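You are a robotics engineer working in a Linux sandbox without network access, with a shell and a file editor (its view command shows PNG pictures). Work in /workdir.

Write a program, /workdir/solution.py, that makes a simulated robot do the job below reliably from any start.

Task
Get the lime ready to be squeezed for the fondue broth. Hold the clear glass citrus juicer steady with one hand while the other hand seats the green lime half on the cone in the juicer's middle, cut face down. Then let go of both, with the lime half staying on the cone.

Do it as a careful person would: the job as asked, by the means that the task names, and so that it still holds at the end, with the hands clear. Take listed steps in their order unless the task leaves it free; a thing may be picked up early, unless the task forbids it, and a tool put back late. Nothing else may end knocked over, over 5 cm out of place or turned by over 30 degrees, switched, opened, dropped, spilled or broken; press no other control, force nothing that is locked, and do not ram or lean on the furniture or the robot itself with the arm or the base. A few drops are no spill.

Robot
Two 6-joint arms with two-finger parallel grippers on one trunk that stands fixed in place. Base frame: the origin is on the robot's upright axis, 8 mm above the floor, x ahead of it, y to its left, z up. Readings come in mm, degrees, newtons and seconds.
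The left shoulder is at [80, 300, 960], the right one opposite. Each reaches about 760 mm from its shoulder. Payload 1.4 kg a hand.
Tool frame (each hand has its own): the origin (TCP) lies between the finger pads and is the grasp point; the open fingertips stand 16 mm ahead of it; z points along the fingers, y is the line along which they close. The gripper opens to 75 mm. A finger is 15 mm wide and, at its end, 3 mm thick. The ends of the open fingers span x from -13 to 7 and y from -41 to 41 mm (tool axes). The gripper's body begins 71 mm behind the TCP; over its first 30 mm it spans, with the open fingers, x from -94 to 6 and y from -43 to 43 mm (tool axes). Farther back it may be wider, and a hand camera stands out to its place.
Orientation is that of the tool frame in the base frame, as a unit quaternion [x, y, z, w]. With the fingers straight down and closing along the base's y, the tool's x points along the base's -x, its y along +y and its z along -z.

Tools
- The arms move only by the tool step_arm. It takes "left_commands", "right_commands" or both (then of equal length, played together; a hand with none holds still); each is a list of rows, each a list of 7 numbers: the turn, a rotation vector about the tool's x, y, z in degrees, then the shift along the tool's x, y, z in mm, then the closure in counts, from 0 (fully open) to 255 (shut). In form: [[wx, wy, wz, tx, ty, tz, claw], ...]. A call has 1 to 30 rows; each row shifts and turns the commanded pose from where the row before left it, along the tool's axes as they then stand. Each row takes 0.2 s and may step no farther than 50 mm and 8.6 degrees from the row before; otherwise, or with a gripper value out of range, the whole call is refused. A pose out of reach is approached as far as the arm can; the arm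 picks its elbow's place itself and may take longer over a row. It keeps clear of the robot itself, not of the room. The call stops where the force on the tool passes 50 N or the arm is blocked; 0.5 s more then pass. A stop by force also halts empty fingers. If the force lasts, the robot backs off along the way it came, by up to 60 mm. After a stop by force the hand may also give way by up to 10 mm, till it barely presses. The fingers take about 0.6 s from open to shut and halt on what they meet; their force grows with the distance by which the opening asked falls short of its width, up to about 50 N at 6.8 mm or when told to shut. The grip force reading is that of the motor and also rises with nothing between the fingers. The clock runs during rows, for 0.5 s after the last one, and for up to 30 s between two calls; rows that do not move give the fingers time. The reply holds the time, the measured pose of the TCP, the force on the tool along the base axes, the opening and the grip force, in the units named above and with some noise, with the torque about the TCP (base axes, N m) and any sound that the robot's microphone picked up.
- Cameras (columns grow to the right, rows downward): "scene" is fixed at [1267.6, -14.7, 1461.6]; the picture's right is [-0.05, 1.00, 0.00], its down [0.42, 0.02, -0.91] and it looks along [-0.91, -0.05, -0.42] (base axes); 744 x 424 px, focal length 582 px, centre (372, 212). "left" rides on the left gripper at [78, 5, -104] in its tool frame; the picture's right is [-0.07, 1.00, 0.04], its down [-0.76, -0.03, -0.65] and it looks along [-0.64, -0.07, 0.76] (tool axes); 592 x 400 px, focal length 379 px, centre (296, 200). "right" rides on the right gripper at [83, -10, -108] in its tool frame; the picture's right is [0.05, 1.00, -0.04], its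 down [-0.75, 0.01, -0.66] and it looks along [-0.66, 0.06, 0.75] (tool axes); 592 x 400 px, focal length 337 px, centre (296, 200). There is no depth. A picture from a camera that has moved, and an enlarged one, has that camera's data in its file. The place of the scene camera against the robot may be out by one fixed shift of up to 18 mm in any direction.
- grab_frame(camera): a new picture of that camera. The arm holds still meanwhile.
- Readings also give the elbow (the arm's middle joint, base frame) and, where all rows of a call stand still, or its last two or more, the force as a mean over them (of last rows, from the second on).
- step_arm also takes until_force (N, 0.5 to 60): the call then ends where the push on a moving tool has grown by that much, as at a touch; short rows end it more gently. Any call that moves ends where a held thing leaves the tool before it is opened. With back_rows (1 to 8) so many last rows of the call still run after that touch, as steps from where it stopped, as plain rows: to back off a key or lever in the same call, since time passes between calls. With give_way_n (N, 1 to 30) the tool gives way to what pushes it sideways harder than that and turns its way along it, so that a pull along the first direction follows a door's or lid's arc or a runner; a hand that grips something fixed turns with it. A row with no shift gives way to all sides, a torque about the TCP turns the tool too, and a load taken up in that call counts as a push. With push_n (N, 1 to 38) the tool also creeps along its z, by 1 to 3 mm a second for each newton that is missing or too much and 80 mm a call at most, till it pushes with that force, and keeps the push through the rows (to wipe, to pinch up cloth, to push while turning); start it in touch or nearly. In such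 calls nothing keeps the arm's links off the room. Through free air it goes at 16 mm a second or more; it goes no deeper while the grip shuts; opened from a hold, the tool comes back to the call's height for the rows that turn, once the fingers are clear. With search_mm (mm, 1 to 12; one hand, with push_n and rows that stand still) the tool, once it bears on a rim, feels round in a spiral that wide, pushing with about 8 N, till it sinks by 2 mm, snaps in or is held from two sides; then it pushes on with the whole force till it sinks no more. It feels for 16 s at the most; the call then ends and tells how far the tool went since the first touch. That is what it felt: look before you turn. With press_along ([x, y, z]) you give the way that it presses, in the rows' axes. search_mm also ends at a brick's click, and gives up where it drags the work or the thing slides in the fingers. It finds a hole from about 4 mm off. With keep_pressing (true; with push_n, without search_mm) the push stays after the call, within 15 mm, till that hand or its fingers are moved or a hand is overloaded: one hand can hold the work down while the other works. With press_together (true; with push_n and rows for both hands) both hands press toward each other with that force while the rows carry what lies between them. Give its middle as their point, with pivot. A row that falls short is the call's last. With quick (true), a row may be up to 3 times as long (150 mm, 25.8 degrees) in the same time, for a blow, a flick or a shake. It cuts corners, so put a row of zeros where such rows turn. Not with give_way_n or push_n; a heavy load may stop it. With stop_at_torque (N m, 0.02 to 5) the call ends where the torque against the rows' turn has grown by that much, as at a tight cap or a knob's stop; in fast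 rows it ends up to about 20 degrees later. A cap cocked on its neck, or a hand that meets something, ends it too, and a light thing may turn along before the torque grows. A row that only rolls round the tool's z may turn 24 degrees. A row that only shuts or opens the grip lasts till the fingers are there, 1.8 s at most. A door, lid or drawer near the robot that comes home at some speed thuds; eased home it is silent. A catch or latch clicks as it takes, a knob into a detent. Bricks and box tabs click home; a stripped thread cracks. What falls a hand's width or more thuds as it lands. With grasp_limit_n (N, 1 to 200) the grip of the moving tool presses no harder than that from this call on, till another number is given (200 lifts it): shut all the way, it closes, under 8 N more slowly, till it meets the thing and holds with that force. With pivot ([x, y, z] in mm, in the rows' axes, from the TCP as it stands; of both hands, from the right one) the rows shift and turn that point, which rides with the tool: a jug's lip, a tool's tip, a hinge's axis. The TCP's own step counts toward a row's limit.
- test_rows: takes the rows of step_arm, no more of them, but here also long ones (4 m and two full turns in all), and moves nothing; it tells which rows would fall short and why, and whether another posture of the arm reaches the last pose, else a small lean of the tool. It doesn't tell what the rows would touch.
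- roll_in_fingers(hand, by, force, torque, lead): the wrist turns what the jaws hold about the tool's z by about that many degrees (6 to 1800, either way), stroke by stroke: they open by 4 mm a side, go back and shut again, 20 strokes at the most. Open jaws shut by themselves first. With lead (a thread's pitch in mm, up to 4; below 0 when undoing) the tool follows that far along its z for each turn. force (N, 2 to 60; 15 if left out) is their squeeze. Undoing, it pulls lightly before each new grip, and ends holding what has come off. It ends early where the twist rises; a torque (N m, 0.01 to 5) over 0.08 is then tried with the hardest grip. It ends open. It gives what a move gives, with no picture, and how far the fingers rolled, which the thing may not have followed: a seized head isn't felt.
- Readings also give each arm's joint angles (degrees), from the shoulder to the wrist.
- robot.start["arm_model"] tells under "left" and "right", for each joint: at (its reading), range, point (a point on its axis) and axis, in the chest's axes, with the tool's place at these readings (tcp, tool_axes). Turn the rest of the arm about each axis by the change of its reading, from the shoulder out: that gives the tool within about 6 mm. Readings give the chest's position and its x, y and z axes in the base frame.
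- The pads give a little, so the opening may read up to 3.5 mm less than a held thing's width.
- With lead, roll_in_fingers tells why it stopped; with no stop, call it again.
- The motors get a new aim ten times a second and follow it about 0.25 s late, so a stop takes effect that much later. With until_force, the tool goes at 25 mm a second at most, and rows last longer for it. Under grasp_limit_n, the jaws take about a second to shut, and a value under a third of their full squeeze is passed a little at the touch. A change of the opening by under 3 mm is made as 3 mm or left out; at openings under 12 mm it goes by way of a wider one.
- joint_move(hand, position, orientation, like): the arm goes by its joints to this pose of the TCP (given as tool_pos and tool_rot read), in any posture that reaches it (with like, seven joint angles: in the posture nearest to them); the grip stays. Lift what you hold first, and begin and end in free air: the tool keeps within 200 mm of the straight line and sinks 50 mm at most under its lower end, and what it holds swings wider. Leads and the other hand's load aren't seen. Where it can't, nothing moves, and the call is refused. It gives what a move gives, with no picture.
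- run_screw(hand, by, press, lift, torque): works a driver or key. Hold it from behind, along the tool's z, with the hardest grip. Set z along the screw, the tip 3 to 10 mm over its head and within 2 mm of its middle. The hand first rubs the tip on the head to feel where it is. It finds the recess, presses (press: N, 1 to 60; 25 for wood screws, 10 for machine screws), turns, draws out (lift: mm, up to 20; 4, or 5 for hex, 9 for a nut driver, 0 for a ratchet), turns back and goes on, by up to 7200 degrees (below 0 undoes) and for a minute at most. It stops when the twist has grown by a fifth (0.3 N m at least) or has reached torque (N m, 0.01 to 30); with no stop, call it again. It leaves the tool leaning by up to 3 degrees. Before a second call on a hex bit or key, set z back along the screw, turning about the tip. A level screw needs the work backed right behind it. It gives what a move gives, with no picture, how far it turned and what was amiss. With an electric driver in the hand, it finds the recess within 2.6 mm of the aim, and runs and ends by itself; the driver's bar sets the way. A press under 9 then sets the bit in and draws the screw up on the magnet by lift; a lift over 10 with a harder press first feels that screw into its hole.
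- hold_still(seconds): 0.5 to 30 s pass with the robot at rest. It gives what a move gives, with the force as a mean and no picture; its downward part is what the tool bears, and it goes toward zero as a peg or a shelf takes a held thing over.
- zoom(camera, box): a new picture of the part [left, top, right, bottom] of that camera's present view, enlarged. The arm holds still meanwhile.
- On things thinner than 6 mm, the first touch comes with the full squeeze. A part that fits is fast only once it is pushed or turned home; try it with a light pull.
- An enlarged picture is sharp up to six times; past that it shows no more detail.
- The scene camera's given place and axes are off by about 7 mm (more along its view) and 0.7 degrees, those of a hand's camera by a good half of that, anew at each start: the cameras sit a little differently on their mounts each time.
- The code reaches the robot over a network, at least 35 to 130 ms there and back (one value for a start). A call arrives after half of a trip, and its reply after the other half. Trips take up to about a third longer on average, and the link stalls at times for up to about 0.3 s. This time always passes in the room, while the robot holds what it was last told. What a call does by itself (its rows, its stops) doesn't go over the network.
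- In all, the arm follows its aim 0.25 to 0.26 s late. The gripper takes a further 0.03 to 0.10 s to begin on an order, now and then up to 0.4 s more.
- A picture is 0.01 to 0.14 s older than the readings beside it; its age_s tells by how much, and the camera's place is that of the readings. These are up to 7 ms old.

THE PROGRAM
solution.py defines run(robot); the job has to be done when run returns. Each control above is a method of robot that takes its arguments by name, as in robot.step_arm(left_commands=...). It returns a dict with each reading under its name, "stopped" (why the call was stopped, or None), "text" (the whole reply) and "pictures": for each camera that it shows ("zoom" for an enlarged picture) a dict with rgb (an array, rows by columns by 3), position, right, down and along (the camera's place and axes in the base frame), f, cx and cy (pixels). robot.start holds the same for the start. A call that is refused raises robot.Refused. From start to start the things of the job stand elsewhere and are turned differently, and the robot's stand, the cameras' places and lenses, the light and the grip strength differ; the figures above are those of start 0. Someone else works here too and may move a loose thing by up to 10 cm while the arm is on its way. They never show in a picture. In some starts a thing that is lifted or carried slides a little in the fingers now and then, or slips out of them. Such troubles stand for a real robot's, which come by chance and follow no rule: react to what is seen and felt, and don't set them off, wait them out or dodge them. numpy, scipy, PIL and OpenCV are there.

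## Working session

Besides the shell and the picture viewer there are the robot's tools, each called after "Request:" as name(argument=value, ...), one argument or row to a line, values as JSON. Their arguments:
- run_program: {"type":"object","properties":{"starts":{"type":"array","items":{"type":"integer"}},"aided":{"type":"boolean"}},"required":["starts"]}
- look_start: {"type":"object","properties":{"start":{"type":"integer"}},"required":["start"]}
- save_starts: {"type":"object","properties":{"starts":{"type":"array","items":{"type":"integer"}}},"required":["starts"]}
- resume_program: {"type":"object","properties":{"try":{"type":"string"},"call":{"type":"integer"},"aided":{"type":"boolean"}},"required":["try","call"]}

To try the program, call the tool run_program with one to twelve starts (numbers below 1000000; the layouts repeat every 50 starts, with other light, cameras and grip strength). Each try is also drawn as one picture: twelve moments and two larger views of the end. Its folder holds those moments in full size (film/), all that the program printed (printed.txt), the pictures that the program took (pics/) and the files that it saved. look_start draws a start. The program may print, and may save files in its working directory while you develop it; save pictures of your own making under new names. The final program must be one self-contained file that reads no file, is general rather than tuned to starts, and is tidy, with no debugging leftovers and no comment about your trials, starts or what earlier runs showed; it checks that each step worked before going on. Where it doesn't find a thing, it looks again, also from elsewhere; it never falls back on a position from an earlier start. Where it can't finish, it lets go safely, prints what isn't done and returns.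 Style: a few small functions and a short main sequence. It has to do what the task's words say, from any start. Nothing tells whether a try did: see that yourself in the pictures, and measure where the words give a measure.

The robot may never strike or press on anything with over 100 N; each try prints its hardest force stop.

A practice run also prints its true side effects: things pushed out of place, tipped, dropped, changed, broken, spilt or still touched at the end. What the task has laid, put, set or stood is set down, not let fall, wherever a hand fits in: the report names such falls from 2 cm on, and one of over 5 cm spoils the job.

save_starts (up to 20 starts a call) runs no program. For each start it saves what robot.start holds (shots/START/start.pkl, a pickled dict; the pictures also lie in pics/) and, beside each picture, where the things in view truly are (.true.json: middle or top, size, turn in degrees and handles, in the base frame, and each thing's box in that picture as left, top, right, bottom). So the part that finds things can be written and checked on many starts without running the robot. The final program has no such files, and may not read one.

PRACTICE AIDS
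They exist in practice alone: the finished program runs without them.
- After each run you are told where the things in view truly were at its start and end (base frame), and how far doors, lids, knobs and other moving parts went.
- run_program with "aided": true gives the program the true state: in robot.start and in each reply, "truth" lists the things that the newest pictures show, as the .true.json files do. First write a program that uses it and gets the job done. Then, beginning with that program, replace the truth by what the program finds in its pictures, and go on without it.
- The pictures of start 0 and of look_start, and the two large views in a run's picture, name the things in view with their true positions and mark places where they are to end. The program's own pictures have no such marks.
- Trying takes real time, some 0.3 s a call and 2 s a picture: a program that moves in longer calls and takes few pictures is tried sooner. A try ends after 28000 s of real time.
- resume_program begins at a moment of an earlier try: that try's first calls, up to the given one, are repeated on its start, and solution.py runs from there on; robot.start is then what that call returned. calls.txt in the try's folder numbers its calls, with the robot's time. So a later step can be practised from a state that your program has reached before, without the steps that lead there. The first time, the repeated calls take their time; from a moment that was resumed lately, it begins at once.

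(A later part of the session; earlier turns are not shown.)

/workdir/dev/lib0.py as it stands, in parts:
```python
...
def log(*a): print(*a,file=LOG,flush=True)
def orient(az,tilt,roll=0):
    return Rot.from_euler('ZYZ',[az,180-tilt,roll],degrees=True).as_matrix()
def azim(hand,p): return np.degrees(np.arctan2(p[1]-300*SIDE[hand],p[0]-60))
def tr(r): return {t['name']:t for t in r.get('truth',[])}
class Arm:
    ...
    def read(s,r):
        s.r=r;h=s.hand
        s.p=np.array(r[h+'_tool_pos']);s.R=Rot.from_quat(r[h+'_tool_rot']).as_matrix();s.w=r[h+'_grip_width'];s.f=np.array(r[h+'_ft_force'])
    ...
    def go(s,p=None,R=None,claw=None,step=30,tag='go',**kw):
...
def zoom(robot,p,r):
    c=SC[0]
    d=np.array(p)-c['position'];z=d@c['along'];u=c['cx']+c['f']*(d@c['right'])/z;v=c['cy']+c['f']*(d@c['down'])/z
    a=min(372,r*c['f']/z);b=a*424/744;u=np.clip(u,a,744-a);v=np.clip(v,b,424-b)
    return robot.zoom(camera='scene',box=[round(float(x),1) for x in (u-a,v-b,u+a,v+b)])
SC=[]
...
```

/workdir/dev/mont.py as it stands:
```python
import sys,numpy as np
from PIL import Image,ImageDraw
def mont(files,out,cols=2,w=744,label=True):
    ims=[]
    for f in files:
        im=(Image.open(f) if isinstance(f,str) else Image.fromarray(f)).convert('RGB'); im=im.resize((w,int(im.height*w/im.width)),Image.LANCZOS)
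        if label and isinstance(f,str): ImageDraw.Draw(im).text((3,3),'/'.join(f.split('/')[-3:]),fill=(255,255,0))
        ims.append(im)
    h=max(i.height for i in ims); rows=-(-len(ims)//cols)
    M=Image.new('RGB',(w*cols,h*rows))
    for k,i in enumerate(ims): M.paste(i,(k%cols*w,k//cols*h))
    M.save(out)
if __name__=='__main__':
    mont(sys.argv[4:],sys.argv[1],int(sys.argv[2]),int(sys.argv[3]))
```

Request:
run_program(
  starts=[31,18,11],
  aided=true,
)

```text
start 31: the program ran to its end; ended at 38 s after 40 calls; force stops 0; side effects: none; picture: runs/005_start31/film.png
truly, at the start (base frame, mm): glass citrus juicer middle [454.0, 77.0, 861.0], turned -27.0 degrees; lime half middle [538.0, -105.0, 853.0], turned 76.0 degrees; juicer cone top [450.0, 69.0, 864.0], turned 112.0 degrees; four zone key middle [414.0, 324.0, 842.0], slid to -0.0 (shut 0.0, open 1.0); three zone key middle [414.0, 367.0, 842.0], slid to -0.0 (shut 0.0, open 1.0); two zone key middle [414.0, 409.0, 842.0], slid to -0.0 (shut 0.0, open 1.0); wooden spoon middle [493.0, -443.0, 845.0], turned -6.0 degrees; lemongrass stalk middle [623.0, -236.0, 842.0], turned -4.0 degrees; lemongrass stalk middle [650.0, -319.0, 842.0], turned 19.0 degrees; small garnish bowl middle [671.0, -388.0, 855.0], turned -90.0 degrees; saucepan middle [678.0, 368.0, 892.0], turned 151.0 degrees; spring onion middle [680.0, 69.0, 866.0], turned -97.0 degrees; fondue pot middle [512.0, -655.0, 886.0], turned -70.0 degrees; spring onion middle [715.0, 46.0, 866.0], turned -98.0 degrees; spring onion leaf middle [723.0, -55.0, 862.0], turned to 0.0 degrees (shut -70.0, open 70.0); spring onion leaf middle [747.0, -71.0, 866.0], turned to -0.1 degrees (shut -70.0, open 70.0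)
truly, at the end (base frame, mm): glass citrus juicer middle [462.0, 88.0, 861.0], turned -17.0 degrees; lime half middle [460.0, 80.0, 878.0], turned 98.0 degrees; juicer cone top [460.0, 79.0, 864.0], turned 122.0 degrees; four zone key middle [414.0, 324.0, 842.0], slid to -0.0 (shut 0.0, open 1.0); three zone key middle [414.0, 367.0, 842.0], slid to -0.0 (shut 0.0, open 1.0); two zone key middle [414.0, 409.0, 842.0], slid to -0.0 (shut 0.0, open 1.0); one zone key middle [414.0, 451.0, 842.0], slid to -0.0 (shut 0.0, open 1.0); spring onion middle [680.0, 69.0, 866.0], turned -97.0 degrees; spring onion middle [715.0, 46.0, 866.0], turned -98.0 degrees; plus key middle [414.0, 516.0, 842.0], slid to -0.0 (shut 0.0, open 1.0); spring onion leaf middle [723.0, -55.0, 862.0], turned to 0.0 degrees (shut -70.0, open 70.0); minus key middle [414.0, 558.0, 842.0], slid to -0.0 (shut 0.0, open 1.0); spring onion leaf middle [732.0, -49.0, 861.0], turned to 0.0 degrees (shut -70.0, open 70.0); teaspoon middle [753.0, 146.0, 865.0], turned -17.0 degrees; spring onion leaf middle [747.0, -71.0, 866.0], turned to -0.1 degrees (shut -70.0, open 70.0); ginger piece middle [786.0, 70.0, 870.0], turned -97.0 degrees
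truly, parts that move: four zone key slides from 0 (shut) to 1 (open) mm: -0 at the start, -0 to -0 on the way, -0 at the end; three zone key slides from 0 (shut) to 1 (open) mm: -0 at the start, -0 to -0 on the way, -0 at the end; two zone key slides from 0 (shut) to 1 (open) mm: -0 at the start, -0 to -0 on the way, -0 at the end; spring onion leaf turns from -70 (shut) to 70 (open) degrees: 0 at the start, 0 to 0 on the way, 0 at the end; spring onion leaf turns from -70 (shut) to 70 (open) degrees: -0.1 at the start, -0.1 to -0.1 on the way, -0.1 at the end; spring onion leaf turns from -70 (shut) to 70 (open) degrees: 0 at the start, 0 to 0 on the way, 0 at the end; spring onion leaf turns from -70 (shut) to 70 (open) degrees: -0.1 at the start, -0.1 to -0.1 on the way, -0.1 at the end; spring onion leaf turns from -70 (shut) to 70 (open) degrees: -0.1 at the start, -0.1 to -0.1 on the way, -0.1 at the end

start 18: the program ran to its end; ended at 35 s after 40 calls; force stops 0; side effects: none; picture: runs/005_start18/film.png
truly, at the start (base frame, mm): glass citrus juicer middle [409.0, 10.0, 877.0], turned -79.0 degrees; lime half middle [438.0, -251.0, 868.0], turned 119.0 degrees; juicer cone top [400.0, 8.0, 880.0], turned 60.0 degrees; four zone key middle [403.0, 344.0, 858.0], slid to -0.0 (shut 0.0, open 1.0); three zone key middle [406.0, 387.0, 858.0], slid to -0.0 (shut 0.0, open 1.0); wooden spoon middle [427.0, -445.0, 861.0], turned -10.0 degrees; lemongrass stalk middle [581.0, -327.0, 857.0], turned -4.0 degrees; lemongrass stalk middle [622.0, -275.0, 857.0], turned -22.0 degrees; small garnish bowl middle [612.0, -402.0, 871.0], turned -94.0 degrees; fondue pot middle [430.0, -662.0, 903.0], turned -74.0 degrees; spring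 onion middle [644.0, 21.0, 882.0], turned -83.0 degrees
truly, at the end (base frame, mm): glass citrus juicer middle [429.0, 21.0, 877.0], turned -82.0 degrees; lime half middle [420.0, 21.0, 895.0], turned 155.0 degrees; juicer cone top [420.0, 20.0, 880.0], turned 57.0 degrees; four zone key middle [403.0, 344.0, 858.0], slid to -0.0 (shut 0.0, open 1.0); three zone key middle [406.0, 387.0, 858.0], slid to -0.0 (shut 0.0, open 1.0); two zone key middle [410.0, 430.0, 858.0], slid to -0.0 (shut 0.0, open 1.0); one zone key middle [413.0, 473.0, 858.0], slid to -0.0 (shut 0.0, open 1.0); spring onion middle [644.0, 21.0, 882.0], turned -83.0 degrees; plus key middle [418.0, 539.0, 858.0], slid to -0.0 (shut 0.0, open 1.0); spring onion middle [684.0, 7.0, 882.0], turned -83.0 degrees; minus key middle [421.0, 582.0, 858.0], slid to -0.0 (shut 0.0, open 1.0); teaspoon middle [696.0, 116.0, 881.0], turned -3.0 degrees; spring onion leaf middle [717.0, -91.0, 878.0], turned to -0.0 degrees (shut -70.0, open 70.0); spring onion leaf middle [725.0, -83.0, 877.0], turned to -0.0 degrees (shut -70.0, open 70.0); ginger piece middle [748.0, 49.0, 886.0], turned -83.0 degrees; power key middle [424.0, 625.0, 858.0], slid to -0.0 (shut 0.0, open 1.0)
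truly, parts that move: four zone key slides from 0 (shut) to 1 (open) mm: -0 at the start, -0 to -0 on the way, -0 at the end; three zone key slides from 0 (shut) to 1 (open) mm: -0 at the start, -0 to -0 on the way, -0 at the end; spring onion leaf turns from -70 (shut) to 70 (open) degrees: -0 at the start, -0 to -0 on the way, -0 at the end; spring onion leaf turns from -70 (shut) to 70 (open) degrees: -0.1 at the start, -0.1 to -0.1 on the way, -0.1 at the end; spring onion leaf turns from -70 (shut) to 70 (open) degrees: -0.1 at the start, -0.1 to -0.1 on the way, -0.1 at the end; two zone key slides from 0 (shut) to 1 (open) mm: -0 at the start, -0 to -0 on the way, -0 at the end; one zone key slides from 0 (shut) to 1 (open) mm: -0 at the start, -0 to -0 on the way, -0 at the end; plus key slides from 0 (shut) to 1 (open) mm: -0 at the start, -0 to -0 on the way, -0 at the end

start 11: the program ran to its end; ended at 39 s after 40 calls; force stops 0; side effects: none; picture: runs/005_start11/film.png
truly, at the start (base frame, mm): glass citrus juicer middle [481.0, 152.0, 858.0], turned -85.0 degrees; lime half middle [516.0, -56.0, 849.0], turned -72.0 degrees; juicer cone top [472.0, 151.0, 861.0], turned 54.0 degrees; four zone key middle [377.0, 377.0, 839.0], slid to -0.0 (shut 0.0, open 1.0); three zone key middle [377.0, 419.0, 839.0], slid to -0.0 (shut 0.0, open 1.0); wooden spoon middle [471.0, -390.0, 841.0], turned -5.0 degrees; lemongrass stalk middle [632.0, -238.0, 839.0], turned -1.0 degrees; spring onion slice middle [641.0, -333.0, 842.0], turned 1.0 degrees; spring onion slice middle [645.0, -323.0, 842.0], turned -29.0 degrees; small garnish bowl middle [648.0, -330.0, 852.0], turned -89.0 degrees; lemongrass stalk middle [637.0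, -196.0, 839.0], turned -4.0 degrees; spring onion middle [647.0, 112.0, 863.0], turned -89.0 degrees; fondue pot middle [493.0, -600.0, 883.0], turned -69.0 degrees; saucepan middle [640.0, 426.0, 889.0], turned 152.0 degrees; teaspoon middle [707.0, 199.0, 862.0], turned -8.0 degrees; kitchen scale tare button middle [627.0, -555.0, 852.0], slid to -0.0 (shut 0.0, open 2.0)
truly, at the end (base frame, mm): glass citrus juicer middle [488.0, 154.0, 858.0], turned -84.0 degrees; lime half middle [478.0, 152.0, 875.0], turned -76.0 degrees; juicer cone top [479.0, 153.0, 861.0], turned 55.0 degrees; four zone key middle [377.0, 377.0, 839.0], slid to -0.0 (shut 0.0, open 1.0); spring onion middle [647.0, 112.0, 863.0], turned -89.0 degrees; three zone key middle [377.0, 419.0, 839.0], slid to -0.0 (shut 0.0, open 1.0); spring onion middle [685.0, 94.0, 863.0], turned -89.0 degrees; two zone key middle [376.0, 461.0, 839.0], slid to -0.0 (shut 0.0, open 1.0); teaspoon middle [707.0, 199.0, 862.0], turned -8.0 degrees; ginger piece middle [752.0, 129.0, 866.0], turned -89.0 degrees; spring onion leaf middle [708.0, -4.0, 859.0], turned to 0.0 degrees (shut -70.0, open 70.0); spring onion leaf middle [716.0, 3.0, 858.0], turned to 0.0 degrees (shut -70.0, open 70.0); spring onion leaf middle [751.0, 15.0, 859.0], turned to 0.0 degrees (shut -70.0, open 70.0); spring onion leaf middle [734.0, -16.0, 863.0], turned to -0.1 degrees (shut -70.0, open 70.0); oak chopping board middle [762.0, 43.0, 845.0], turned -89.0 degrees; spring onion leaf middle [741.0, -10.0, 858.0], turned to -0.1 degrees (shut -70.0, open 70.0)
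truly, parts that move: four zone key slides from 0 (shut) to 1 (open) mm: -0 at the start, -0 to -0 on the way, -0 at the end; three zone key slides from 0 (shut) to 1 (open) mm: -0 at the start, -0 to -0 on the way, -0 at the end; kitchen scale tare button slides from 0 (shut) to 2 (open) mm: -0 at the start, -0 to -0 on the way, -0 at the end; spring onion leaf turns from -70 (shut) to 70 (open) degrees: 0 at the start, 0 to 0 on the way, 0 at the end; spring onion leaf turns from -70 (shut) to 70 (open) degrees: 0 at the start, 0 to 0 on the way, 0 at the end; spring onion leaf turns from -70 (shut) to 70 (open) degrees: -0.1 at the start, -0.1 to -0.1 on the way, -0.1 at the end; spring onion leaf turns from -70 (shut) to 70 (open) degrees: -0.1 at the start, -0.1 to -0.1 on the way, -0.1 at the end; spring onion leaf turns from -70 (shut) to 70 (open) degrees: -0.1 at the start, -0.1 to -0.1 on the way, -0.1 at the end
```

```bash
cd /workdir; for s in 18 11; do tail -n +8 runs/005_start$s/log.txt | sed 's/go right t//; s/foot.top over counter//; s/rot \[[^]]*\]//' | tr -d '\n' | sed 's/\] \([0-9]*\.[0-9] p\)/]\n\1/g; s/{} \([0-9]\)/\n\1/g; s/  */ /g' | cut -c1-190; echo; done; python3 dev/mont.py dev/v.png 3 560 $(ls runs/005_start11/pics/*.png | tail -n 6)
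```

```text
 9.3 p [ 440.5 -251.9 868.7] err [ 2.5 -0.9 5.7] w 74.7 F [0.1 0. 4.4] 
10.1 p [ 440.5 -251.6 868.4] err [ 2.5 -0.6 10.4] w 74.7 F [-3.1 -0.5 8.1] 
10.8 p [ 440.3 -251.7 868.9] err [ 2.3 -0.7 1.9] w 74.7 F [-0.6 0.4 0.8] 
13.8 p [ 440.4 -251.5 868.9] err [ 2.4 -0.5 1.9] w 42.5 F [-1.3 0.2 -0.3] 
14.5 p [ 440.4 -251.5 868.9] err [ 2.4 -0.5 1.9] w 42.5 F [-0.9 0.3 0.8] {} lime-cone [ 38. -262. -11.] tilt 0 [ 0. 31.] cone [400.0, 8.0, 880.0]
16.6 p [ 437. -252. 954.8] err [-1. -1. -8.2] w 42.5 F [ 0.3 0.2 -2.8] 
19.9 p [397.8 4.4 951.8] err [-2.2 -3.6 -1.2] w 42.5 F [-5.3 -5.7 -2.3] {} lime-cone [-3. -5. 70.] tilt 1 [ 82. 113.] cone [400.0, 8.0, 880.0]
20.7 p [404.4 8.8 942.8] err [-4.6 -4.2 -2.2] w 42.5 F [-4.1 -3.5 -1.9] {} lime-cone [ 3. 1. 61.] tilt 0 [ 73. 104.] cone [400.0, 8.0, 880.0]
21.4 p [408.8 11.6 939.3] err [-3.2 -0.4 2.3] w 42.5 F [-0.9 0.9 0.2] {} lime-cone [ 7. 5. 58.] tilt 1 [ 69. 101.] cone [400.0, 8.0, 880.0]
22.2 p [409. 7.4 930.2] err [-2. 0.4 1.2] w 42.5 F [1.3 1.6 1.4] {} lime-cone [ 7. 0. 49.] tilt 1 [60. 91.] cone [400.0, 8.0, 880.0]
23.2 p [410. 7.5 925.2] err [-1. 0.5 4.2] w 42.5 F [0.5 0.7 1.9] {} lime-cone [ 8. 1. 44.] tilt 1 [55. 87.] cone [400.0, 8.0, 880.0]
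24.2 p [409.4 7.7 916.6] err [-1.6 0.7 3.6] w 42.5 F [0. 1.5 1.8] {} lime-cone [ 8. 0. 35.] tilt 1 [46. 78.] cone [400.0, 8.0, 880.0]
25.1 p [409. 7.9 909.3] err [-2. 0.9 4.3] w 42.5 F [-0.7 0.2 2.6] {} lime-cone [ 7. 1. 28.] tilt 1 [39. 71.] cone [400.0, 8.0, 880.0]
26.1 p [407.7 8.4 902.8] err [-3.3 1.4 5.8] w 42.5 F [-0.8 0.7 3.7] {} lime-cone [ 4. 1. 22.] tilt 1 [33. 64.] cone [402.0, 8.0, 880.0]
27.0 p [409.2 9.7 897.6] err [-1.8 2.7 8.6] w 42.5 F [-2.1 -0.9 3.9] {} lime-cone [ 0. 0. 17.] tilt 1 [28. 59.] cone [407.0, 11.0, 880.0]
28.0 p [413.4 13.2 897.3] err [ 2.4 6.2 16.3] w 42.5 F [-1.5 -0.6 4.1] {} lime-cone [ 1. 0. 17.] tilt 2 [28. 60.] cone [411.0, 14.0, 880.0]
28.9 p [417.4 16.1 896.3] err [ 6.4 9.1 23.3] w 42.5 F [-3.7 -1.8 6.1] {} lime-cone [ 0. 0. 17.] tilt 2 [27. 60.] cone [416.0, 18.0, 880.0]
29.9 p [421.6 19.4 895.8] err [10.6 12.4 30.8] w 42.5 F [-2.3 -0.8 6.5] {} lime-cone [ 0. 0. 16.] tilt 1 [27. 59.] cone [421.0, 22.0, 880.0]
30.8 p [426.8 23.8 894.9] err [15.8 16.8 37.9] w 42.5 F [-1.6 -1. 9. ] {} lime-cone [ 0. 1. 16.] tilt 0 [28. 59.] cone [426.0, 26.0, 880.0] lime-cone [ 0. 0. 16.] tilt 0 [27. 58.] cone [426.
31.9 p [420.9 18.4 896.7] err [ 9.9 11.4 7.8] w 42.5 F [-0.1 0.9 -0.6] {} lime-cone [ 0. 1. 17.] tilt 4 [27. 61.] cone [420.0, 20.0, 880.0]
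32.8 p [413.5 12. 889.5] err [2.5 5. 0.6] w 74.4 F [ 2. 2.4 -0.5] {} lime-cone [ 0. 1. 15.] tilt 2 [26. 58.] cone [420.0, 20.0, 880.0]
34.8 p [409.9 8.3 949.9] err [-1.1 1.3 -9. ] w 74.4 F [-0.4 0.4 -2.8] {} lime-cone [ 0. 1. 15.] tilt 2 [26. 58.] cone [420.0, 20.0, 880.0]

 11.2 p [485.2 -9.4 857.9] err [ 4.2 1.6 12.9] w 74.9 F [-0.2 0.3 4.5] 
12.0 p [486.8 -8.9 857.7] err [ 5.8 2.1 17.7] w 74.9 F [ 0. -0.1 5.1] 
12.8 p [486.3 -8.5 858.4] err [5.3 2.5 9.4] w 74.9 F [-1.7 -0.5 1.3] 
15.8 p [486.7 -9.5 858. ] err [5.7 1.5 9. ] w 41.3 F [-2.4 -0.8 0.7] 
16.6 p [486.7 -9.4 858. ] err [5.7 1.6 9. ] w 41.3 F [-1.9 -1.9 1. ] {} lime-cone [ 11. -168. -11.] tilt 0 [ 0. 30.] cone [472.0, 151.0, 861.0]
18.8 p [480.3 -13.8 932.7] err [ -0.7 -2.8 -12.3] w 41.3 F [ 1.1 -0.8 -2.4] 
21.3 p [472.7 149. 937.3] err [ 0.7 -2. 2.3] w 41.3 F [-10.7 -12.1 -4.8] {} lime-cone [ -1. -13. 66.] tilt 1 [ 76. 107.] cone [472.0, 151.0, 861.0]
22.2 p [485.8 162.4 926.7] err [ 1.8 -1.6 -0.3] w 41.3 F [ -9.3 -10.1 -3.3] {} lime-cone [11. 0. 52.] tilt 1 [63. 94.] cone [472.0, 151.0, 861.0]
23.0 p [484.7 161.3 911.4] err [ 0.7 -2.7 -7.6] w 41.3 F [3.9 3.5 0.3] {} lime-cone [10. -1. 38.] tilt 1 [49. 80.] cone [472.0, 151.0, 861.0]
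23.8 p [484. 162. 901.1] err [-1. -3. -9.9] w 41.3 F [4.2 5. 2. ] {} lime-cone [10. 0. 28.] tilt 5 [38. 71.] cone [472.0, 151.0, 861.0]
25.1 p [482.4 164.9 896.2] err [-2.6 -0.1 -6.8] w 41.0 F [ 9.5 11. 2.5] {} lime-cone [ 9. 4. 23.] tilt 11 [30. 68.] cone [472.0, 151.0, 861.0]
26.1 p [483. 165.3 893.7] err [-2. 0.3 -1.3] w 41.0 F [9.2 9.2 3.2] {} lime-cone [ 9. 4. 21.] tilt 18 [25. 69.] cone [473.0, 152.0, 861.0]
27.1 p [484.7 166.6 891.1] err [-0.3 1.6 4.1] w 41.0 F [8.2 9.5 4.2] {} lime-cone [ 8. 4. 19.] tilt 26 [20. 70.] cone [475.0, 154.0, 861.0]
28.1 p [486.2 168.3 890.3] err [ 1.2 3.3 11.3] w 41.0 F [5.3 5.8 3.1] {} lime-cone [ 8. 5. 19.] tilt 28 [20. 71.] cone [477.0, 155.0, 861.0]
29.1 p [488.3 169.8 889.5] err [ 3.3 4.8 18.5] w 41.0 F [2.1 2. 4. ] {} lime-cone [ 8. 6. 19.] tilt 29 [19. 71.] cone [479.0, 156.0, 861.0]
30.1 p [490.8 172.7 889. ] err [ 5.8 7.7 26. ] w 41.0 F [2. 3.6 5.4] {} lime-cone [ 9. 6. 19.] tilt 30 [19. 72.] cone [481.0, 159.0, 861.0]
31.2 p [494. 175.2 887.4] err [ 9. 10.2 32.4] w 40.6 F [3.8 3.1 6.6] {} lime-cone [ 8. 7. 19.] tilt 31 [18. 72.] cone [484.0, 161.0, 861.0]
32.2 p [496.8 178.7 884.9] err [11.8 13.7 37.9] w 41.0 F [4. 5.1 7.2] {} lime-cone [ 8. 8. 19.] tilt 31 [18. 72.] cone [486.0, 162.0, 861.0]
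33.2 p [498.4 180.8 882.2] err [13.4 15.8 43.2] w 40.6 F [1.4 2.1 6.6] {} lime-cone [ 8. 8. 19.] tilt 32 [17. 73.] cone [486.0, 163.0, 861.0] lime-cone [ 8. 8. 19.] tilt 32 [17. 73.] cone [4
34.9 p [489.9 170.1 888.2] err [ 4.9 5.1 12. ] w 34.6 F [ -9.4 -10.7 -1.1] {} lime-cone [-4. -3. 17.] tilt 13 [21. 65.] cone [480.0, 153.0, 861.0]
37.0 p [491.4 172.1 889.3] err [ 6.4 7.1 13.1] w 74.6 F [-3.6 -2. -0.6] {'right hand out of reach, approached as far as the arm can': "row 1 (row 1: the arm can't take that pose from this po
39.0 p [484.1 162. 940.7] err [-0.9 -3. -5.5] w 74.6 F [-5.2 -4.3 -3.9] {} lime-cone [-1. -1. 14.] tilt 3 [24. 57.] cone [479.0, 153.0, 861.0]
```

View /workdir/dev/v.png

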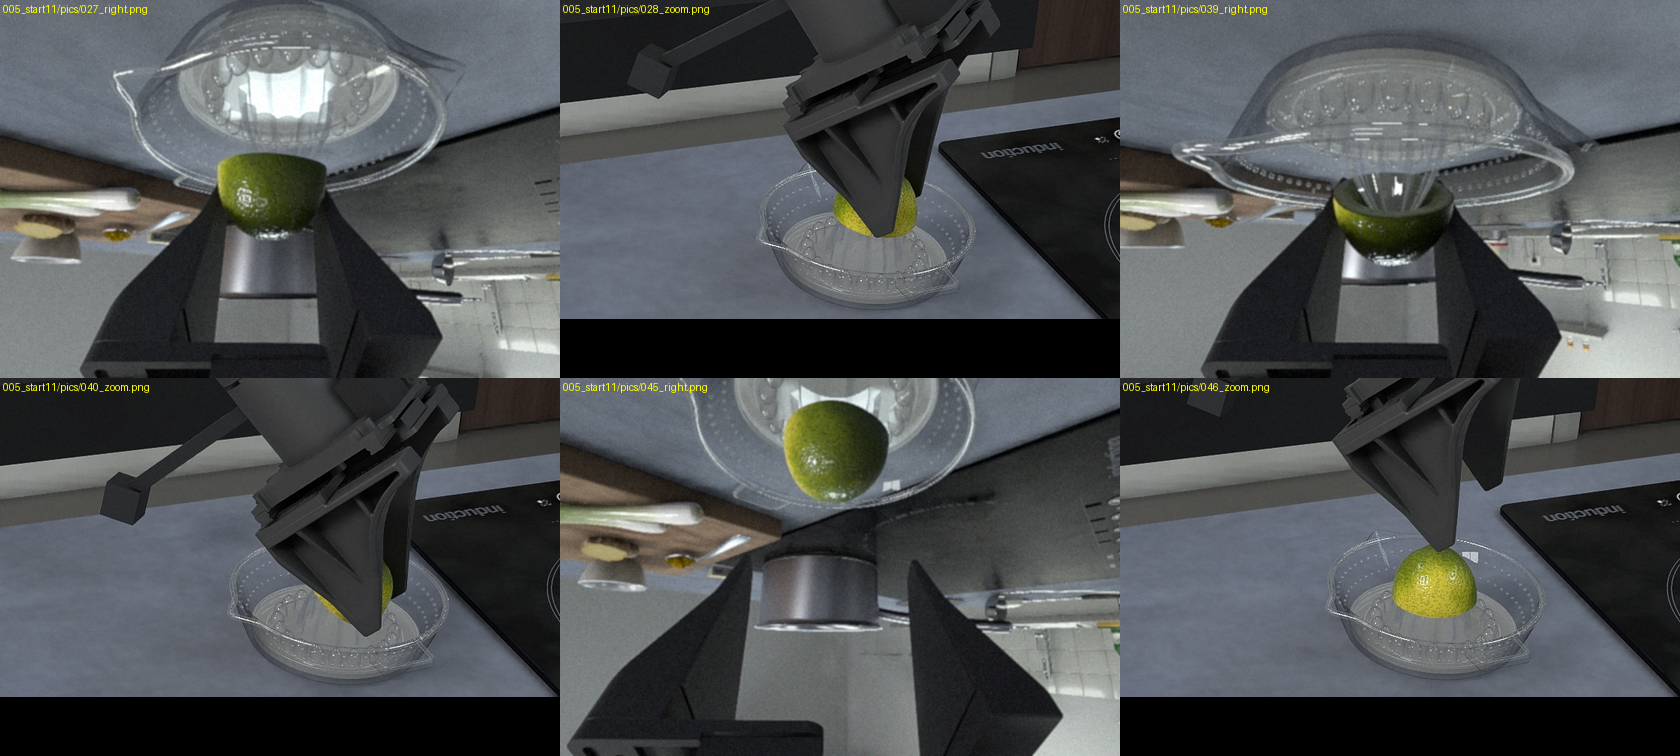

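```bash
cd /workdir; cat > dev/e2.py <<'E'
def state(r):
    T=tr(r)
    if 'glass citrus juicer' in T:
        j=T['glass citrus juicer'];log('      J',j['centre'],j['yaw'],j['tilt'],j['foot_top_z'])
def run(robot):
    SC.append(robot.start['pictures']['scene'])
    T=tr(robot.start);C=np.array(T['juicer cone']['top']);z0=T['lime half']['foot_top_z'][0];C[2]=z0
    a=Arm(robot,'right');b=Arm(robot,'left')
    up=np.array([0,0,1.])
    for h in (a,b):
        h.go([310,h.cp[1],1020]);h.go([330,h.cp[1],1150],orient(0,40))
    P=np.array([640,-230,z0]);R=orient(azim('right',P),68)
    a.go(P+110*up,R)
    for h in (70,60,50,40,30):
        a.go(P+h*up,step=10)
        if a.p[2]-a.cp[2]>16: break
    robot.grab_frame(camera='right');zoom(robot,P+[-80,0,60],220)
    a.go(P+150*up);a.go([330,-300,1150],orient(0,40))
    T=tr(robot.grab_frame(camera='scene'));C=np.array(T['juicer cone']['top']);C[2]=z0
    az=azim('left',C)+7
    n=np.array([-np.sin(np.radians(az)),np.cos(np.radians(az)),0])
    G=C+64*n
    R=orient(az,52)
    b.go(G+110*up,R,claw=110);robot.grab_frame(camera='left')
    T=tr(robot.grab_frame(camera='scene'));C=np.array(T['juicer cone']['top']);C[2]=z0;G=C+64*n
    b.go(G+80*up);b.go(G+50*up,step=8);b.go(G+33*up,step=8);robot.grab_frame(camera='left');state(zoom(robot,G+40*up,200))
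    b.go(claw=255,grasp_limit_n=6);b.go();robot.grab_frame(camera='left');state(zoom(robot,G+40*up,200))
    b.go(claw=255,grasp_limit_n=15);b.go();state(b.r)
    b.go(claw=255,grasp_limit_n=6);b.go();state(b.r)
    b.go(b.cp+[-50,45,0],step=6);robot.grab_frame(camera='left');state(zoom(robot,G+40*up,200))
    b.go(claw=130);b.go(b.cp+80*up);state(b.r)
E
cat dev/lib0.py dev/e2.py > solution.py
```

```text
(no output)
```

Request:
run_program(
  starts=[9],
  aided=true,
)

```text
start 9: the program ran to its end; ended at 41 s after 35 calls; force stops 0; side effects: juicer was pushed out of place; picture: runs/006_start9/film.png
truly, at the start (base frame, mm): glass citrus juicer middle [665.0, 102.0, 1000.0], turned -96.0 degrees; lime half middle [594.0, -95.0, 990.0], turned 113.0 degrees; juicer cone top [655.0, 104.0, 1003.0], turned 43.0 degrees; wooden spoon middle [656.0, -349.0, 981.0], turned -30.0 degrees; store cupboard door middle [545.0, -436.0, 555.0], turned to 0.0 degrees (shut 0.0, open 108.0); top utensil unit drawer middle [773.0, 136.0, 843.0], slid to 0.0 (shut 0.0, open 508.0); chilli sauce bottle middle [778.0, 336.0, 1078.0], turned -157.0 degrees; fondue pot middle [697.0, -599.0, 1028.0], turned -72.0 degrees
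truly, at the end (base frame, mm): glass citrus juicer middle [607.0, 152.0, 1000.0], turned -107.0 degrees; lime half middle [594.0, -95.0, 990.0], turned 113.0 degrees; juicer cone top [597.0, 155.0, 1003.0], turned 32.0 degrees; chilli sauce bottle middle [778.0, 336.0, 1078.0], turned -157.0 degrees; lid middle [778.0, 336.0, 1177.0], turned -157.0 degrees; spring onion middle [889.0, 207.0, 1005.0], turned -92.0 degrees; top utensil unit drawer middle [773.0, 136.0, 843.0], slid to 0.0 (shut 0.0, open 508.0); spring onion middle [931.0, 185.0, 1005.0], turned -92.0 degrees; wooden spoon middle [668.0, -343.0, 981.0], turned -28.0 degrees; teaspoon middle [962.0, 303.0, 1004.0], turned -11.0 degrees; spring onion leaf middle [952.0, 71.0, 1001.0], turned to 0.0 degrees (shut -70.0, open 70.0); spring onion leaf middle [961.0, 78.0, 1000.0], turned to 0.0 degrees (shut -70.0, open 70.0); ginger piece middle [1009.0, 220.0, 1009.0], turned -92.0 degrees; spring onion leaf middle [981.0, 56.0, 1005.0], turned to -0.0 degrees (shut -70.0, open 70.0); spring onion leaf middle [989.0, 62.0, 999.0], turned to -0.0 degrees (shut -70.0, open 70.0); spring onion leaf middle [1002.0, 90.0, 1001.0], turned to 0.0 degrees (shut -70.0, open 70.0)
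truly, parts that move: store cupboard door turns from 0 (shut) to 108 (open) degrees: 0 at the start, 0 to 0 on the way, 0 at the end; top utensil unit drawer slides from 0 (shut) to 508 (open) mm: 0 at the start, 0 to 0 on the way, 0 at the end; spring onion leaf turns from -70 (shut) to 70 (open) degrees: 0 at the start, 0 to 0 on the way, 0 at the end; spring onion leaf turns from -70 (shut) to 70 (open) degrees: 0 at the start, 0 to 0 on the way, 0 at the end; spring onion leaf turns from -70 (shut) to 70 (open) degrees: -0 at the start, -0 to -0 on the way, -0 at the end; spring onion leaf turns from -70 (shut) to 70 (open) degrees: 0 at the start, 0 to 0 on the way, 0 at the end; spring onion leaf turns from -70 (shut) to 70 (open) degrees: -0 at the start, -0 to -0 on the way, -0 at the end; spring onion leaf turns from -70 (shut) to 70 (open) degrees: 0 at the start, 0 to 0 on the way, 0 at the end
```

```bash
cd /workdir; tail -n +5 runs/006_start9/log.txt | sed 's/  */ /g' | cut -c1-230; python3 dev/mont.py dev/v.png 3 560 $(ls runs/006_start9/pics/*.png | grep -v scene | tail -n +3 | sed -n '1,5p;7p')
```

```text
go right t 10.3 p [ 635.4 -233.6 1084.1] err [-4.6 -3.6 1.1] rot [ 0.1 0.6 -0.5] w 75.0 F [-4.1 -0.3 -1.1] {}
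go right t 11.7 p [ 638.2 -233.3 1052.7] err [-1.8 -3.3 9.7] rot [ 0.2 -0.5 -0.6] w 75.0 F [0.9 0.5 2.2] {}
go right t 12.6 p [ 637.8 -232.9 1040.8] err [-2.2 -2.9 7.8] rot [ 0.2 -0.3 -0.5] w 75.0 F [-0.1 0.4 1.9] {}
go right t 13.4 p [ 638.3 -232.9 1033.8] err [-1.7 -2.9 10.8] rot [ 0.2 -0.6 -0.6] w 75.0 F [1. 0. 5.] {}
go right t 14.2 p [ 643.4 -232.4 1040.1] err [ 3.4 -2.4 27.1] rot [ 0.5 -3.3 -0.5] w 75.0 F [5. 0.5 6.8] {}
go right t 16.0 p [ 635.4 -232.5 1127.6] err [-4.6 -2.5 4.6] rot [ 0.1 -0.5 -0.4] w 75.0 F [-9.1 -1.7 -6.2] {}
go right t 18.8 p [ 331.6 -299.6 1149.6] err [ 1.6 0.4 -0.4] rot [ 0.2 -0.4 0.2] w 75.0 F [1.7 0.7 3.6] {}
go left t 22.4 p [ 636.5 177.3 1089.5] err [-31. 10.5 6.5] rot [0.1 0.7 1.3] w 42.9 F [-4.1 2.1 0.4] {'left hand out of reach, approached as far as the arm can': "row 13 (row 13: the arm can't take that pose from this posture; sho
go left t 23.6 p [ 640. 176.5 1045.7] err [-27.5 9.7 -7.3] rot [0.3 2.3 1.1] w 42.9 F [14. -4.1 5.9] {}
go left t 25.0 p [ 640. 176.8 1016.4] err [-27.5 10. -6.6] rot [0.4 2.2 1.2] w 42.9 F [ 7.2 -1.3 1.7] {}
go left t 26.3 p [ 644.1 175.7 1009.9] err [-23.4 8.9 3.9] rot [-0.1 0.4 1.1] w 42.9 F [ 8.2 -3.5 2.1] {}
 J [665.0, 103.0, 1000.0] -96.0 0 [973.0, 1027.0]
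go left t 30.1 p [ 642.4 174.9 1009. ] err [-25.1 8.1 3. ] rot [-1.1 0.6 1.1] w 13.7 F [ 1.3 -0.9 0.2] {}
go left t 30.9 p [ 642.4 174.9 1009. ] err [-25.1 8.1 3. ] rot [-1.1 0.6 1.1] w 13.7 F [ 1.6 -1.1 1.1] {}
 J [656.0, 110.0, 1000.0] -107.0 0 [972.0, 1028.0]
go left t 32.6 p [ 642.3 174.1 1009.3] err [-25.2 7.3 3.3] rot [-1.2 0.6 1. ] w 13.3 F [ 2. -0.7 0.8] {}
go left t 33.5 p [ 642.3 174.1 1009.3] err [-25.2 7.3 3.3] rot [-1.2 0.6 1. ] w 13.3 F [ 1.9 -0.9 0.1] {}
 J [656.0, 109.0, 1000.0] -107.0 0 [973.0, 1028.0]
go left t 34.3 p [ 642.3 174.2 1009.3] err [-25.2 7.4 3.3] rot [-1.2 0.6 1.2] w 13.5 F [ 2.3 -0.6 0.4] {}
go left t 35.1 p [ 642.3 174.3 1009.3] err [-25.2 7.5 3.3] rot [-1.2 0.6 1.2] w 13.5 F [ 2.9 -0.9 0.3] {}
 J [656.0, 109.0, 1000.0] -107.0 0 [973.0, 1028.0]
go left t 38.2 p [ 593.2 218.2 1008.7] err [-24.3 6.4 2.7] rot [-1.2 0.7 1.3] w 13.5 F [ 6.5 -1.6 1.7] {}
 J [607.0, 152.0, 1000.0] -107.0 0 [973.0, 1027.0]
go left t 39.5 p [ 591.7 220.4 1006.7] err [-25.8 8.6 0.7] rot [-0.4 1. 0.9] w 36.3 F [ 5.5 -1.8 1.5] {}
go left t 40.8 p [ 588.1 221.2 1094.1] err [-29.4 9.4 8.1] rot [-0.4 0.2 0.8] w 36.3 F [-8.7 0.9 -5.4] {}
 J [607.0, 152.0, 1000.0] -107.0 0 [973.0, 1027.0]
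```

View /workdir/dev/v.png

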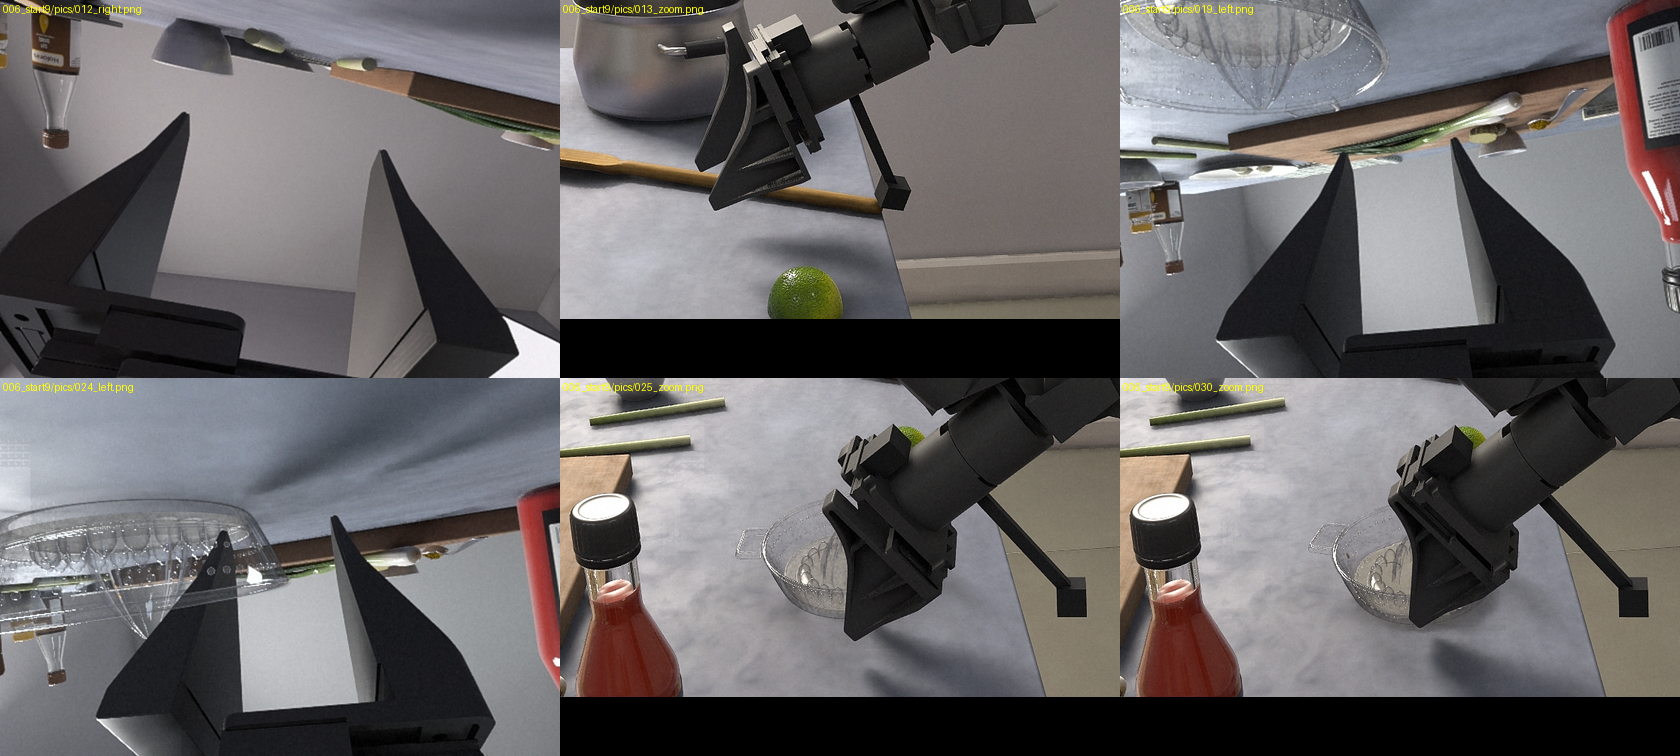

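```bash
cd /workdir; mkdir -p src
cat > src/a_kin.py <<'E'
import cv2
import numpy as np
from scipy import ndimage, optimize
from scipy.spatial.transform import Rotation

SIDE = {"left": 1, "right": -1}
UP = np.array([0.0, 0.0, 1.0])
UPPER_ARM, FOREARM, ELBOW_KINK = 264.0, np.hypot(245, 60), np.arctan2(60, 245)
JOINT_LOW = np.radians([-100, -60, 22, -86, -80, -115])
JOINT_HIGH = np.radians([100, 115, 160, 86, 80, 115])


def turn(axis, angle):
    """Rotation matrices about a base axis (0, 1, 2) for any array of angles in radians."""
    angle = np.asarray(angle, float)
    i, j = (axis + 1) % 3, (axis + 2) % 3
    rot = np.zeros(angle.shape + (3, 3))
    rot[..., axis, axis] = 1
    rot[..., i, i] = rot[..., j, j] = np.cos(angle)
    rot[..., j, i], rot[..., i, j] = np.sin(angle), -np.sin(angle)
    return rot


def rotation(vector):
    return Rotation.from_rotvec(vector, degrees=True).as_matrix()


def unit(v):
    return v / np.linalg.norm(v, axis=-1, keepdims=True)


def forward(base, q):
    """Elbow, wrist and wrist motor, then the TCP and the tool's axes, for joint angles q."""
    q = np.moveaxis(q, -1, 0)
    yaw = turn(2, q[0])
    elbow = base + yaw @ [20, 0, 0] + yaw @ turn(1, q[1]) @ [0, 0, UPPER_ARM]
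    wrist = elbow + yaw @ turn(1, q[1] + q[2] - ELBOW_KINK) @ [0, 0, FOREARM]
    link = yaw @ turn(1, q[1] + q[2] + q[3])
    rot = link @ turn(0, -q[4]) @ turn(2, q[5])
    return elbow, wrist, wrist + link @ [-66, 0, 68], wrist + link @ [0, 0, 74] + rot @ [44, 0, 166.3], rot


def inverse(base, pos, rot):
    """Joint angles for tool poses, and how many degrees they keep from the joints' limits."""
    centre = pos - rot @ [44, 0, 166.3] - base
    yaw = np.arctan2(centre[..., 1], centre[..., 0])
    local = turn(2, -yaw) @ rot
    pitch = np.arctan2(local[..., 0, 2], local[..., 2, 2]) % (2 * np.pi)
    out = np.hypot(centre[..., 0], centre[..., 1]) - 20 - 74 * np.sin(pitch)
    rise = centre[..., 2] - 74 * np.cos(pitch)
    bend = np.arccos(np.clip((out**2 + rise**2 - UPPER_ARM**2 - FOREARM**2) / (2 * UPPER_ARM * FOREARM), -1, 1))
    shoulder = np.arctan2(out, rise) - np.arctan2(FOREARM * np.sin(bend), UPPER_ARM + FOREARM * np.cos(bend))
    q = np.stack([yaw, shoulder, bend + ELBOW_KINK, pitch - shoulder - bend - ELBOW_KINK,
                  np.arcsin(np.clip(local[..., 1, 2], -1, 1)), np.arctan2(local[..., 1, 0], local[..., 1, 1])], -1)
    return q, np.degrees(np.minimum(q - JOINT_LOW, JOINT_HIGH - q).min(-1))
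E
cat > dev/t1.py <<'E'
exec(open('/workdir/src/a_kin.py').read())
import pickle
np.set_printoptions(precision=0,suppress=True,linewidth=170)
base=np.array([60,300,960.])
q=np.random.uniform(JOINT_LOW,JOINT_HIGH,(5,6));f=forward(base,q);print(np.degrees(inverse(base,f[3],f[4])[0]-q))
d=pickle.load(open('/workdir/shots/0/start.pkl','rb'))
cam=np.array([83.6,0,-107]);look=unit(np.array([-83.6,0,107+25]))
def frame(a,ref):
    r=unit(np.cross(ref,a));return np.stack([np.cross(r,a),r,a],-1)
for z in (1350,1420,1480):
  for e in [(150,60),(200,120),(260,200),(330,280),(420,350),(520,400),(620,420)]:
    eye=np.array([*e,z]);a=unit(np.array([560,30,930])-eye)
    rolls=np.arange(-180,180,5)
    R=frame(a,UP)@turn(2,np.radians(rolls))@frame(look,np.array([1.,0,0])).T
    p=eye-R@cam
    q,m=inverse(base,p,R);k=m.argmax()
    print(eye,'roll',rolls[k],'range',rolls[m>0][[0,-1]] if m[k]>0 else None,round(m[k]),np.degrees(q[k]),p[k])
E
python3 dev/t1.py
```

```text
[[ 180.   39.   18.  297. -119.  180.]
 [  -0.   -0.    0.    0.   -0.    0.]
 [   0.    0.    0.   -0.    0.    0.]
 [  -0.    0.    0.   -0.    0.   -0.]
 [   0.   -0.    0.   -0.    0.    0.]]
[ 150   60 1350] roll 100 range [  0 105] 8 [ -39.  -16.   71.   78.   -8. -105.] [ 247.   66. 1255.]
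[ 200  120 1350] roll 85 range [-35  95] 13 [-15. -17.  79.  73. -32. -96.] [ 289.  111. 1248.]
[ 260  200 1350] roll -60 range [-70  65] 17 [-61. -15.  87.  69.  51.  98.] [ 324.  150. 1241.]
[ 330  280 1350] roll 25 range [-100   30] 12 [  18.   -3.   84.   74.  -67. -101.] [ 385.  228. 1237.]
[ 420  350 1350] roll -10 range None -1 [  23.   11.   70.   81.  -71. -116.] [ 448.  279. 1238.]
[ 520  400 1350] roll -120 range None -19 [  4.  31.  14. 105. -20. 132.] [ 519.  305. 1253.]
[ 620  420 1350] roll -135 range None -24 [  7.  39.  14. 110. -23. 138.] [ 596.  323. 1258.]
[ 150   60 1420] roll 90 range None -7 [ -42.   -6.   43.   93.   -5. -118.] [ 238.   67. 1316.]
[ 200  120 1420] roll 70 range None -1 [ -18.  -15.   63.   81.  -27. -116.] [ 279.  113. 1310.]
[ 260  200 1420] roll -50 range [-50  45] 4 [-60. -11.  66.  82.  48. 110.] [ 316.  156. 1305.]
[ 330  280 1420] roll 15 range None -1 [  19.   -1.   63.   87.  -62. -115.] [ 377.  234. 1302.]
[ 420  350 1420] roll -20 range None -16 [  23.   17.   40.   97.  -64. -131.] [ 443.  286. 1303.]
[ 520  400 1420] roll -120 range None -23 [  3.  28.  14. 109. -16. 134.] [ 518.  312. 1316.]
[ 620  420 1420] roll -135 range None -26 [  6.  35.  14. 112. -19. 139.] [ 597.  330. 1321.]
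[ 150   60 1480] roll 80 range None -22 [ -48.    6.   14.  108.    1. -132.] [ 230.   67. 1370.]
[ 200  120 1480] roll 60 range None -15 [ -23.   -1.   28.   99.  -21. -130.] [ 271.  114. 1364.]
[ 260  200 1480] roll 35 range None -11 [   4.   -2.   40.   96.  -45. -126.] [ 318.  176. 1360.]
[ 330  280 1480] roll -65 range None -19 [-27.  10.  14. 105.  13. 133.] [ 366.  223. 1362.]
[ 420  350 1480] roll -95 range None -21 [ -6.  17.  14. 107.  -6. 134.] [ 437.  277. 1367.]
[ 520  400 1480] roll -115 range None -25 [  5.  25.  14. 110. -16. 140.] [ 517.  319. 1371.]
[ 620  420 1480] roll -135 range None -28 [  6.  33.  14. 114. -16. 140.] [ 598.  336. 1376.]
```

```bash
cd /workdir; cat > dev/t1.py <<'E'
exec(open('/workdir/src/a_kin.py').read())
np.set_printoptions(precision=0,suppress=True,linewidth=170)
base=np.array([60,300,960.])
cam=np.array([83.6,0,-107]);look=unit(np.array([-83.6,0,107+25]))
def frame(a,ref):
    r=unit(np.cross(ref,a));return np.stack([np.cross(r,a),r,a],-1)
for sg in (1,-1):
  for e in [(250,0,1350),(250,70,1370),(250,140,1390),(250,210,1400),(250,280,1400),(270,350,1390),(300,420,1370),(200,420,1370),(320,140,1390),(320,210,1390),(340,280,1380),(360,350,1360)]:
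    eye=np.array(e);a=unit(np.array([620,30+e[1]*.15,950])-eye)
    rolls=np.arange(-180,180,5)
    R=frame(a,UP)@turn(2,np.radians(rolls))@frame(look,np.array([1.,0,0])).T
    p=eye-R@cam
    q,m=inverse(base,p,R);m[q[:,5]*sg<0]=-99;k=m.argmax()
    print(eye,'roll',rolls[k],'range',rolls[m>0][[0,-1]] if m[k]>0 else None,round(m[k]),np.degrees(q[k]),p[k],forward(base,q[k])[1])
E
python3 dev/t1.py
```

```text
[ 250    0 1350] roll -10 range [-10 -10] 6 [-73.  13.  68.  73.  73. 109.] [ 332.    4. 1242.] [ 155.   -1. 1310.]
[ 250   70 1370] roll -25 range [-30 -25] 11 [-70.   4.  73.  73.  69. 104.] [ 330.   58. 1261.] [ 150.   52. 1337.]
[ 250  140 1390] roll -40 range [-45 -35] 9 [-66.  -3.  72.  77.  63. 100.] [ 326.  113. 1281.] [ 145.  107. 1368.]
[ 250  210 1400] roll -50 range [-55 -45] 9 [-60. -15.  78.  73.  56. 106.] [ 323.  170. 1293.] [ 133.  176. 1380.]
[ 250  280 1400] roll -65 range [-70 -60] 10 [-49. -20.  76.  74.  45. 105.] [ 321.  226. 1298.] [ 124.  227. 1394.]
[ 270  350 1390] roll -85 range [-90 -80] 8 [-26. -18.  68.  78.  23. 104.] [ 337.  282. 1294.] [ 137.  263. 1414.]
[ 300  420 1370] roll -100 range [-100 -100] 4 [  1. -13.  62.  81.  -3. 111.] [ 361.  339. 1280.] [ 166.  302. 1423.]
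[ 200  420 1370] roll -95 range [-95 -90] 5 [ -2. -30.  73.  81.   4. 107.] [ 276.  344. 1287.] [  71.  300. 1410.]
[ 320  140 1390] roll -45 range [-50 -45] 6 [-55.   4.  63.  73.  52. 109.] [ 385.  111. 1274.] [ 198.  104. 1375.]
[ 320  210 1390] roll -65 range [-70 -60] 8 [-48.   0.  61.  78.  45. 101.] [ 384.  165. 1279.] [ 199.  149. 1395.]
[ 340  280 1380] roll -80 range [-85 -75] 10 [-33.  -5.  64.  75.  29. 105.] [ 399.  220. 1274.] [ 207.  204. 1401.]
[ 360  350 1360] roll -95 range [-100  -90] 8 [-16.  -6.  63.  74.  11. 107.] [ 414.  275. 1261.] [ 222.  253. 1404.]
[ 250    0 1350] roll 105 range [100 105] 4 [ -37.    8.   46.   82.   -4. -106.] [ 343.   21. 1253.] [ 236.  168. 1414.]
[ 250   70 1370] roll 90 range [85 95] 10 [ -23.   -4.   61.   75.  -19. -105.] [ 340.   76. 1269.] [ 223.  230. 1406.]
[ 250  140 1390] roll 75 range [70 80] 11 [  -7.   -9.   67.   75.  -36. -102.] [ 336.  133. 1286.] [ 213.  281. 1403.]
[ 250  210 1400] roll 55 range [50 60] 10 [  10.  -15.   76.   73.  -52. -105.] [ 332.  189. 1294.] [ 196.  325. 1385.]
[ 250  280 1400] roll 35 range [35 40] 9 [  27.  -17.   83.   76.  -66. -106.] [ 328.  245. 1294.] [ 187.  364. 1367.]
[ 270  350 1390] roll 15 range [15 15] 5 [  38.  -13.   85.   81.  -75. -106.] [ 341.  300. 1285.] [ 201.  409. 1348.]
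[ 300  420 1370] roll -5 range [-5 -5] 1 [  44.   -6.   85.   84.  -79. -110.] [ 362.  354. 1269.] [ 220.  455. 1326.]
[ 200  420 1370] roll -25 range None -19 [  65.  -25.   97.  105.  -82. -113.] [ 274.  355. 1277.] [ 111.  408. 1333.]
[ 320  140 1390] roll 70 range [65 70] 7 [  -6.    5.   53.   79.  -38. -104.] [ 395.  131. 1277.] [ 280.  279. 1402.]
[ 320  210 1390] roll 55 range [50 60] 8 [   8.    1.   63.   78.  -52. -100.] [ 393.  186. 1278.] [ 278.  330. 1385.]
[ 340  280 1380] roll 35 range [30 40] 11 [  19.    1.   71.   75.  -63. -103.] [ 406.  240. 1268.] [ 288.  378. 1356.]
[ 360  350 1360] roll 15 range [15 20] 7 [  27.    3.   78.   72.  -72. -108.] [ 419.  294. 1251.] [ 295.  422. 1322.]
```

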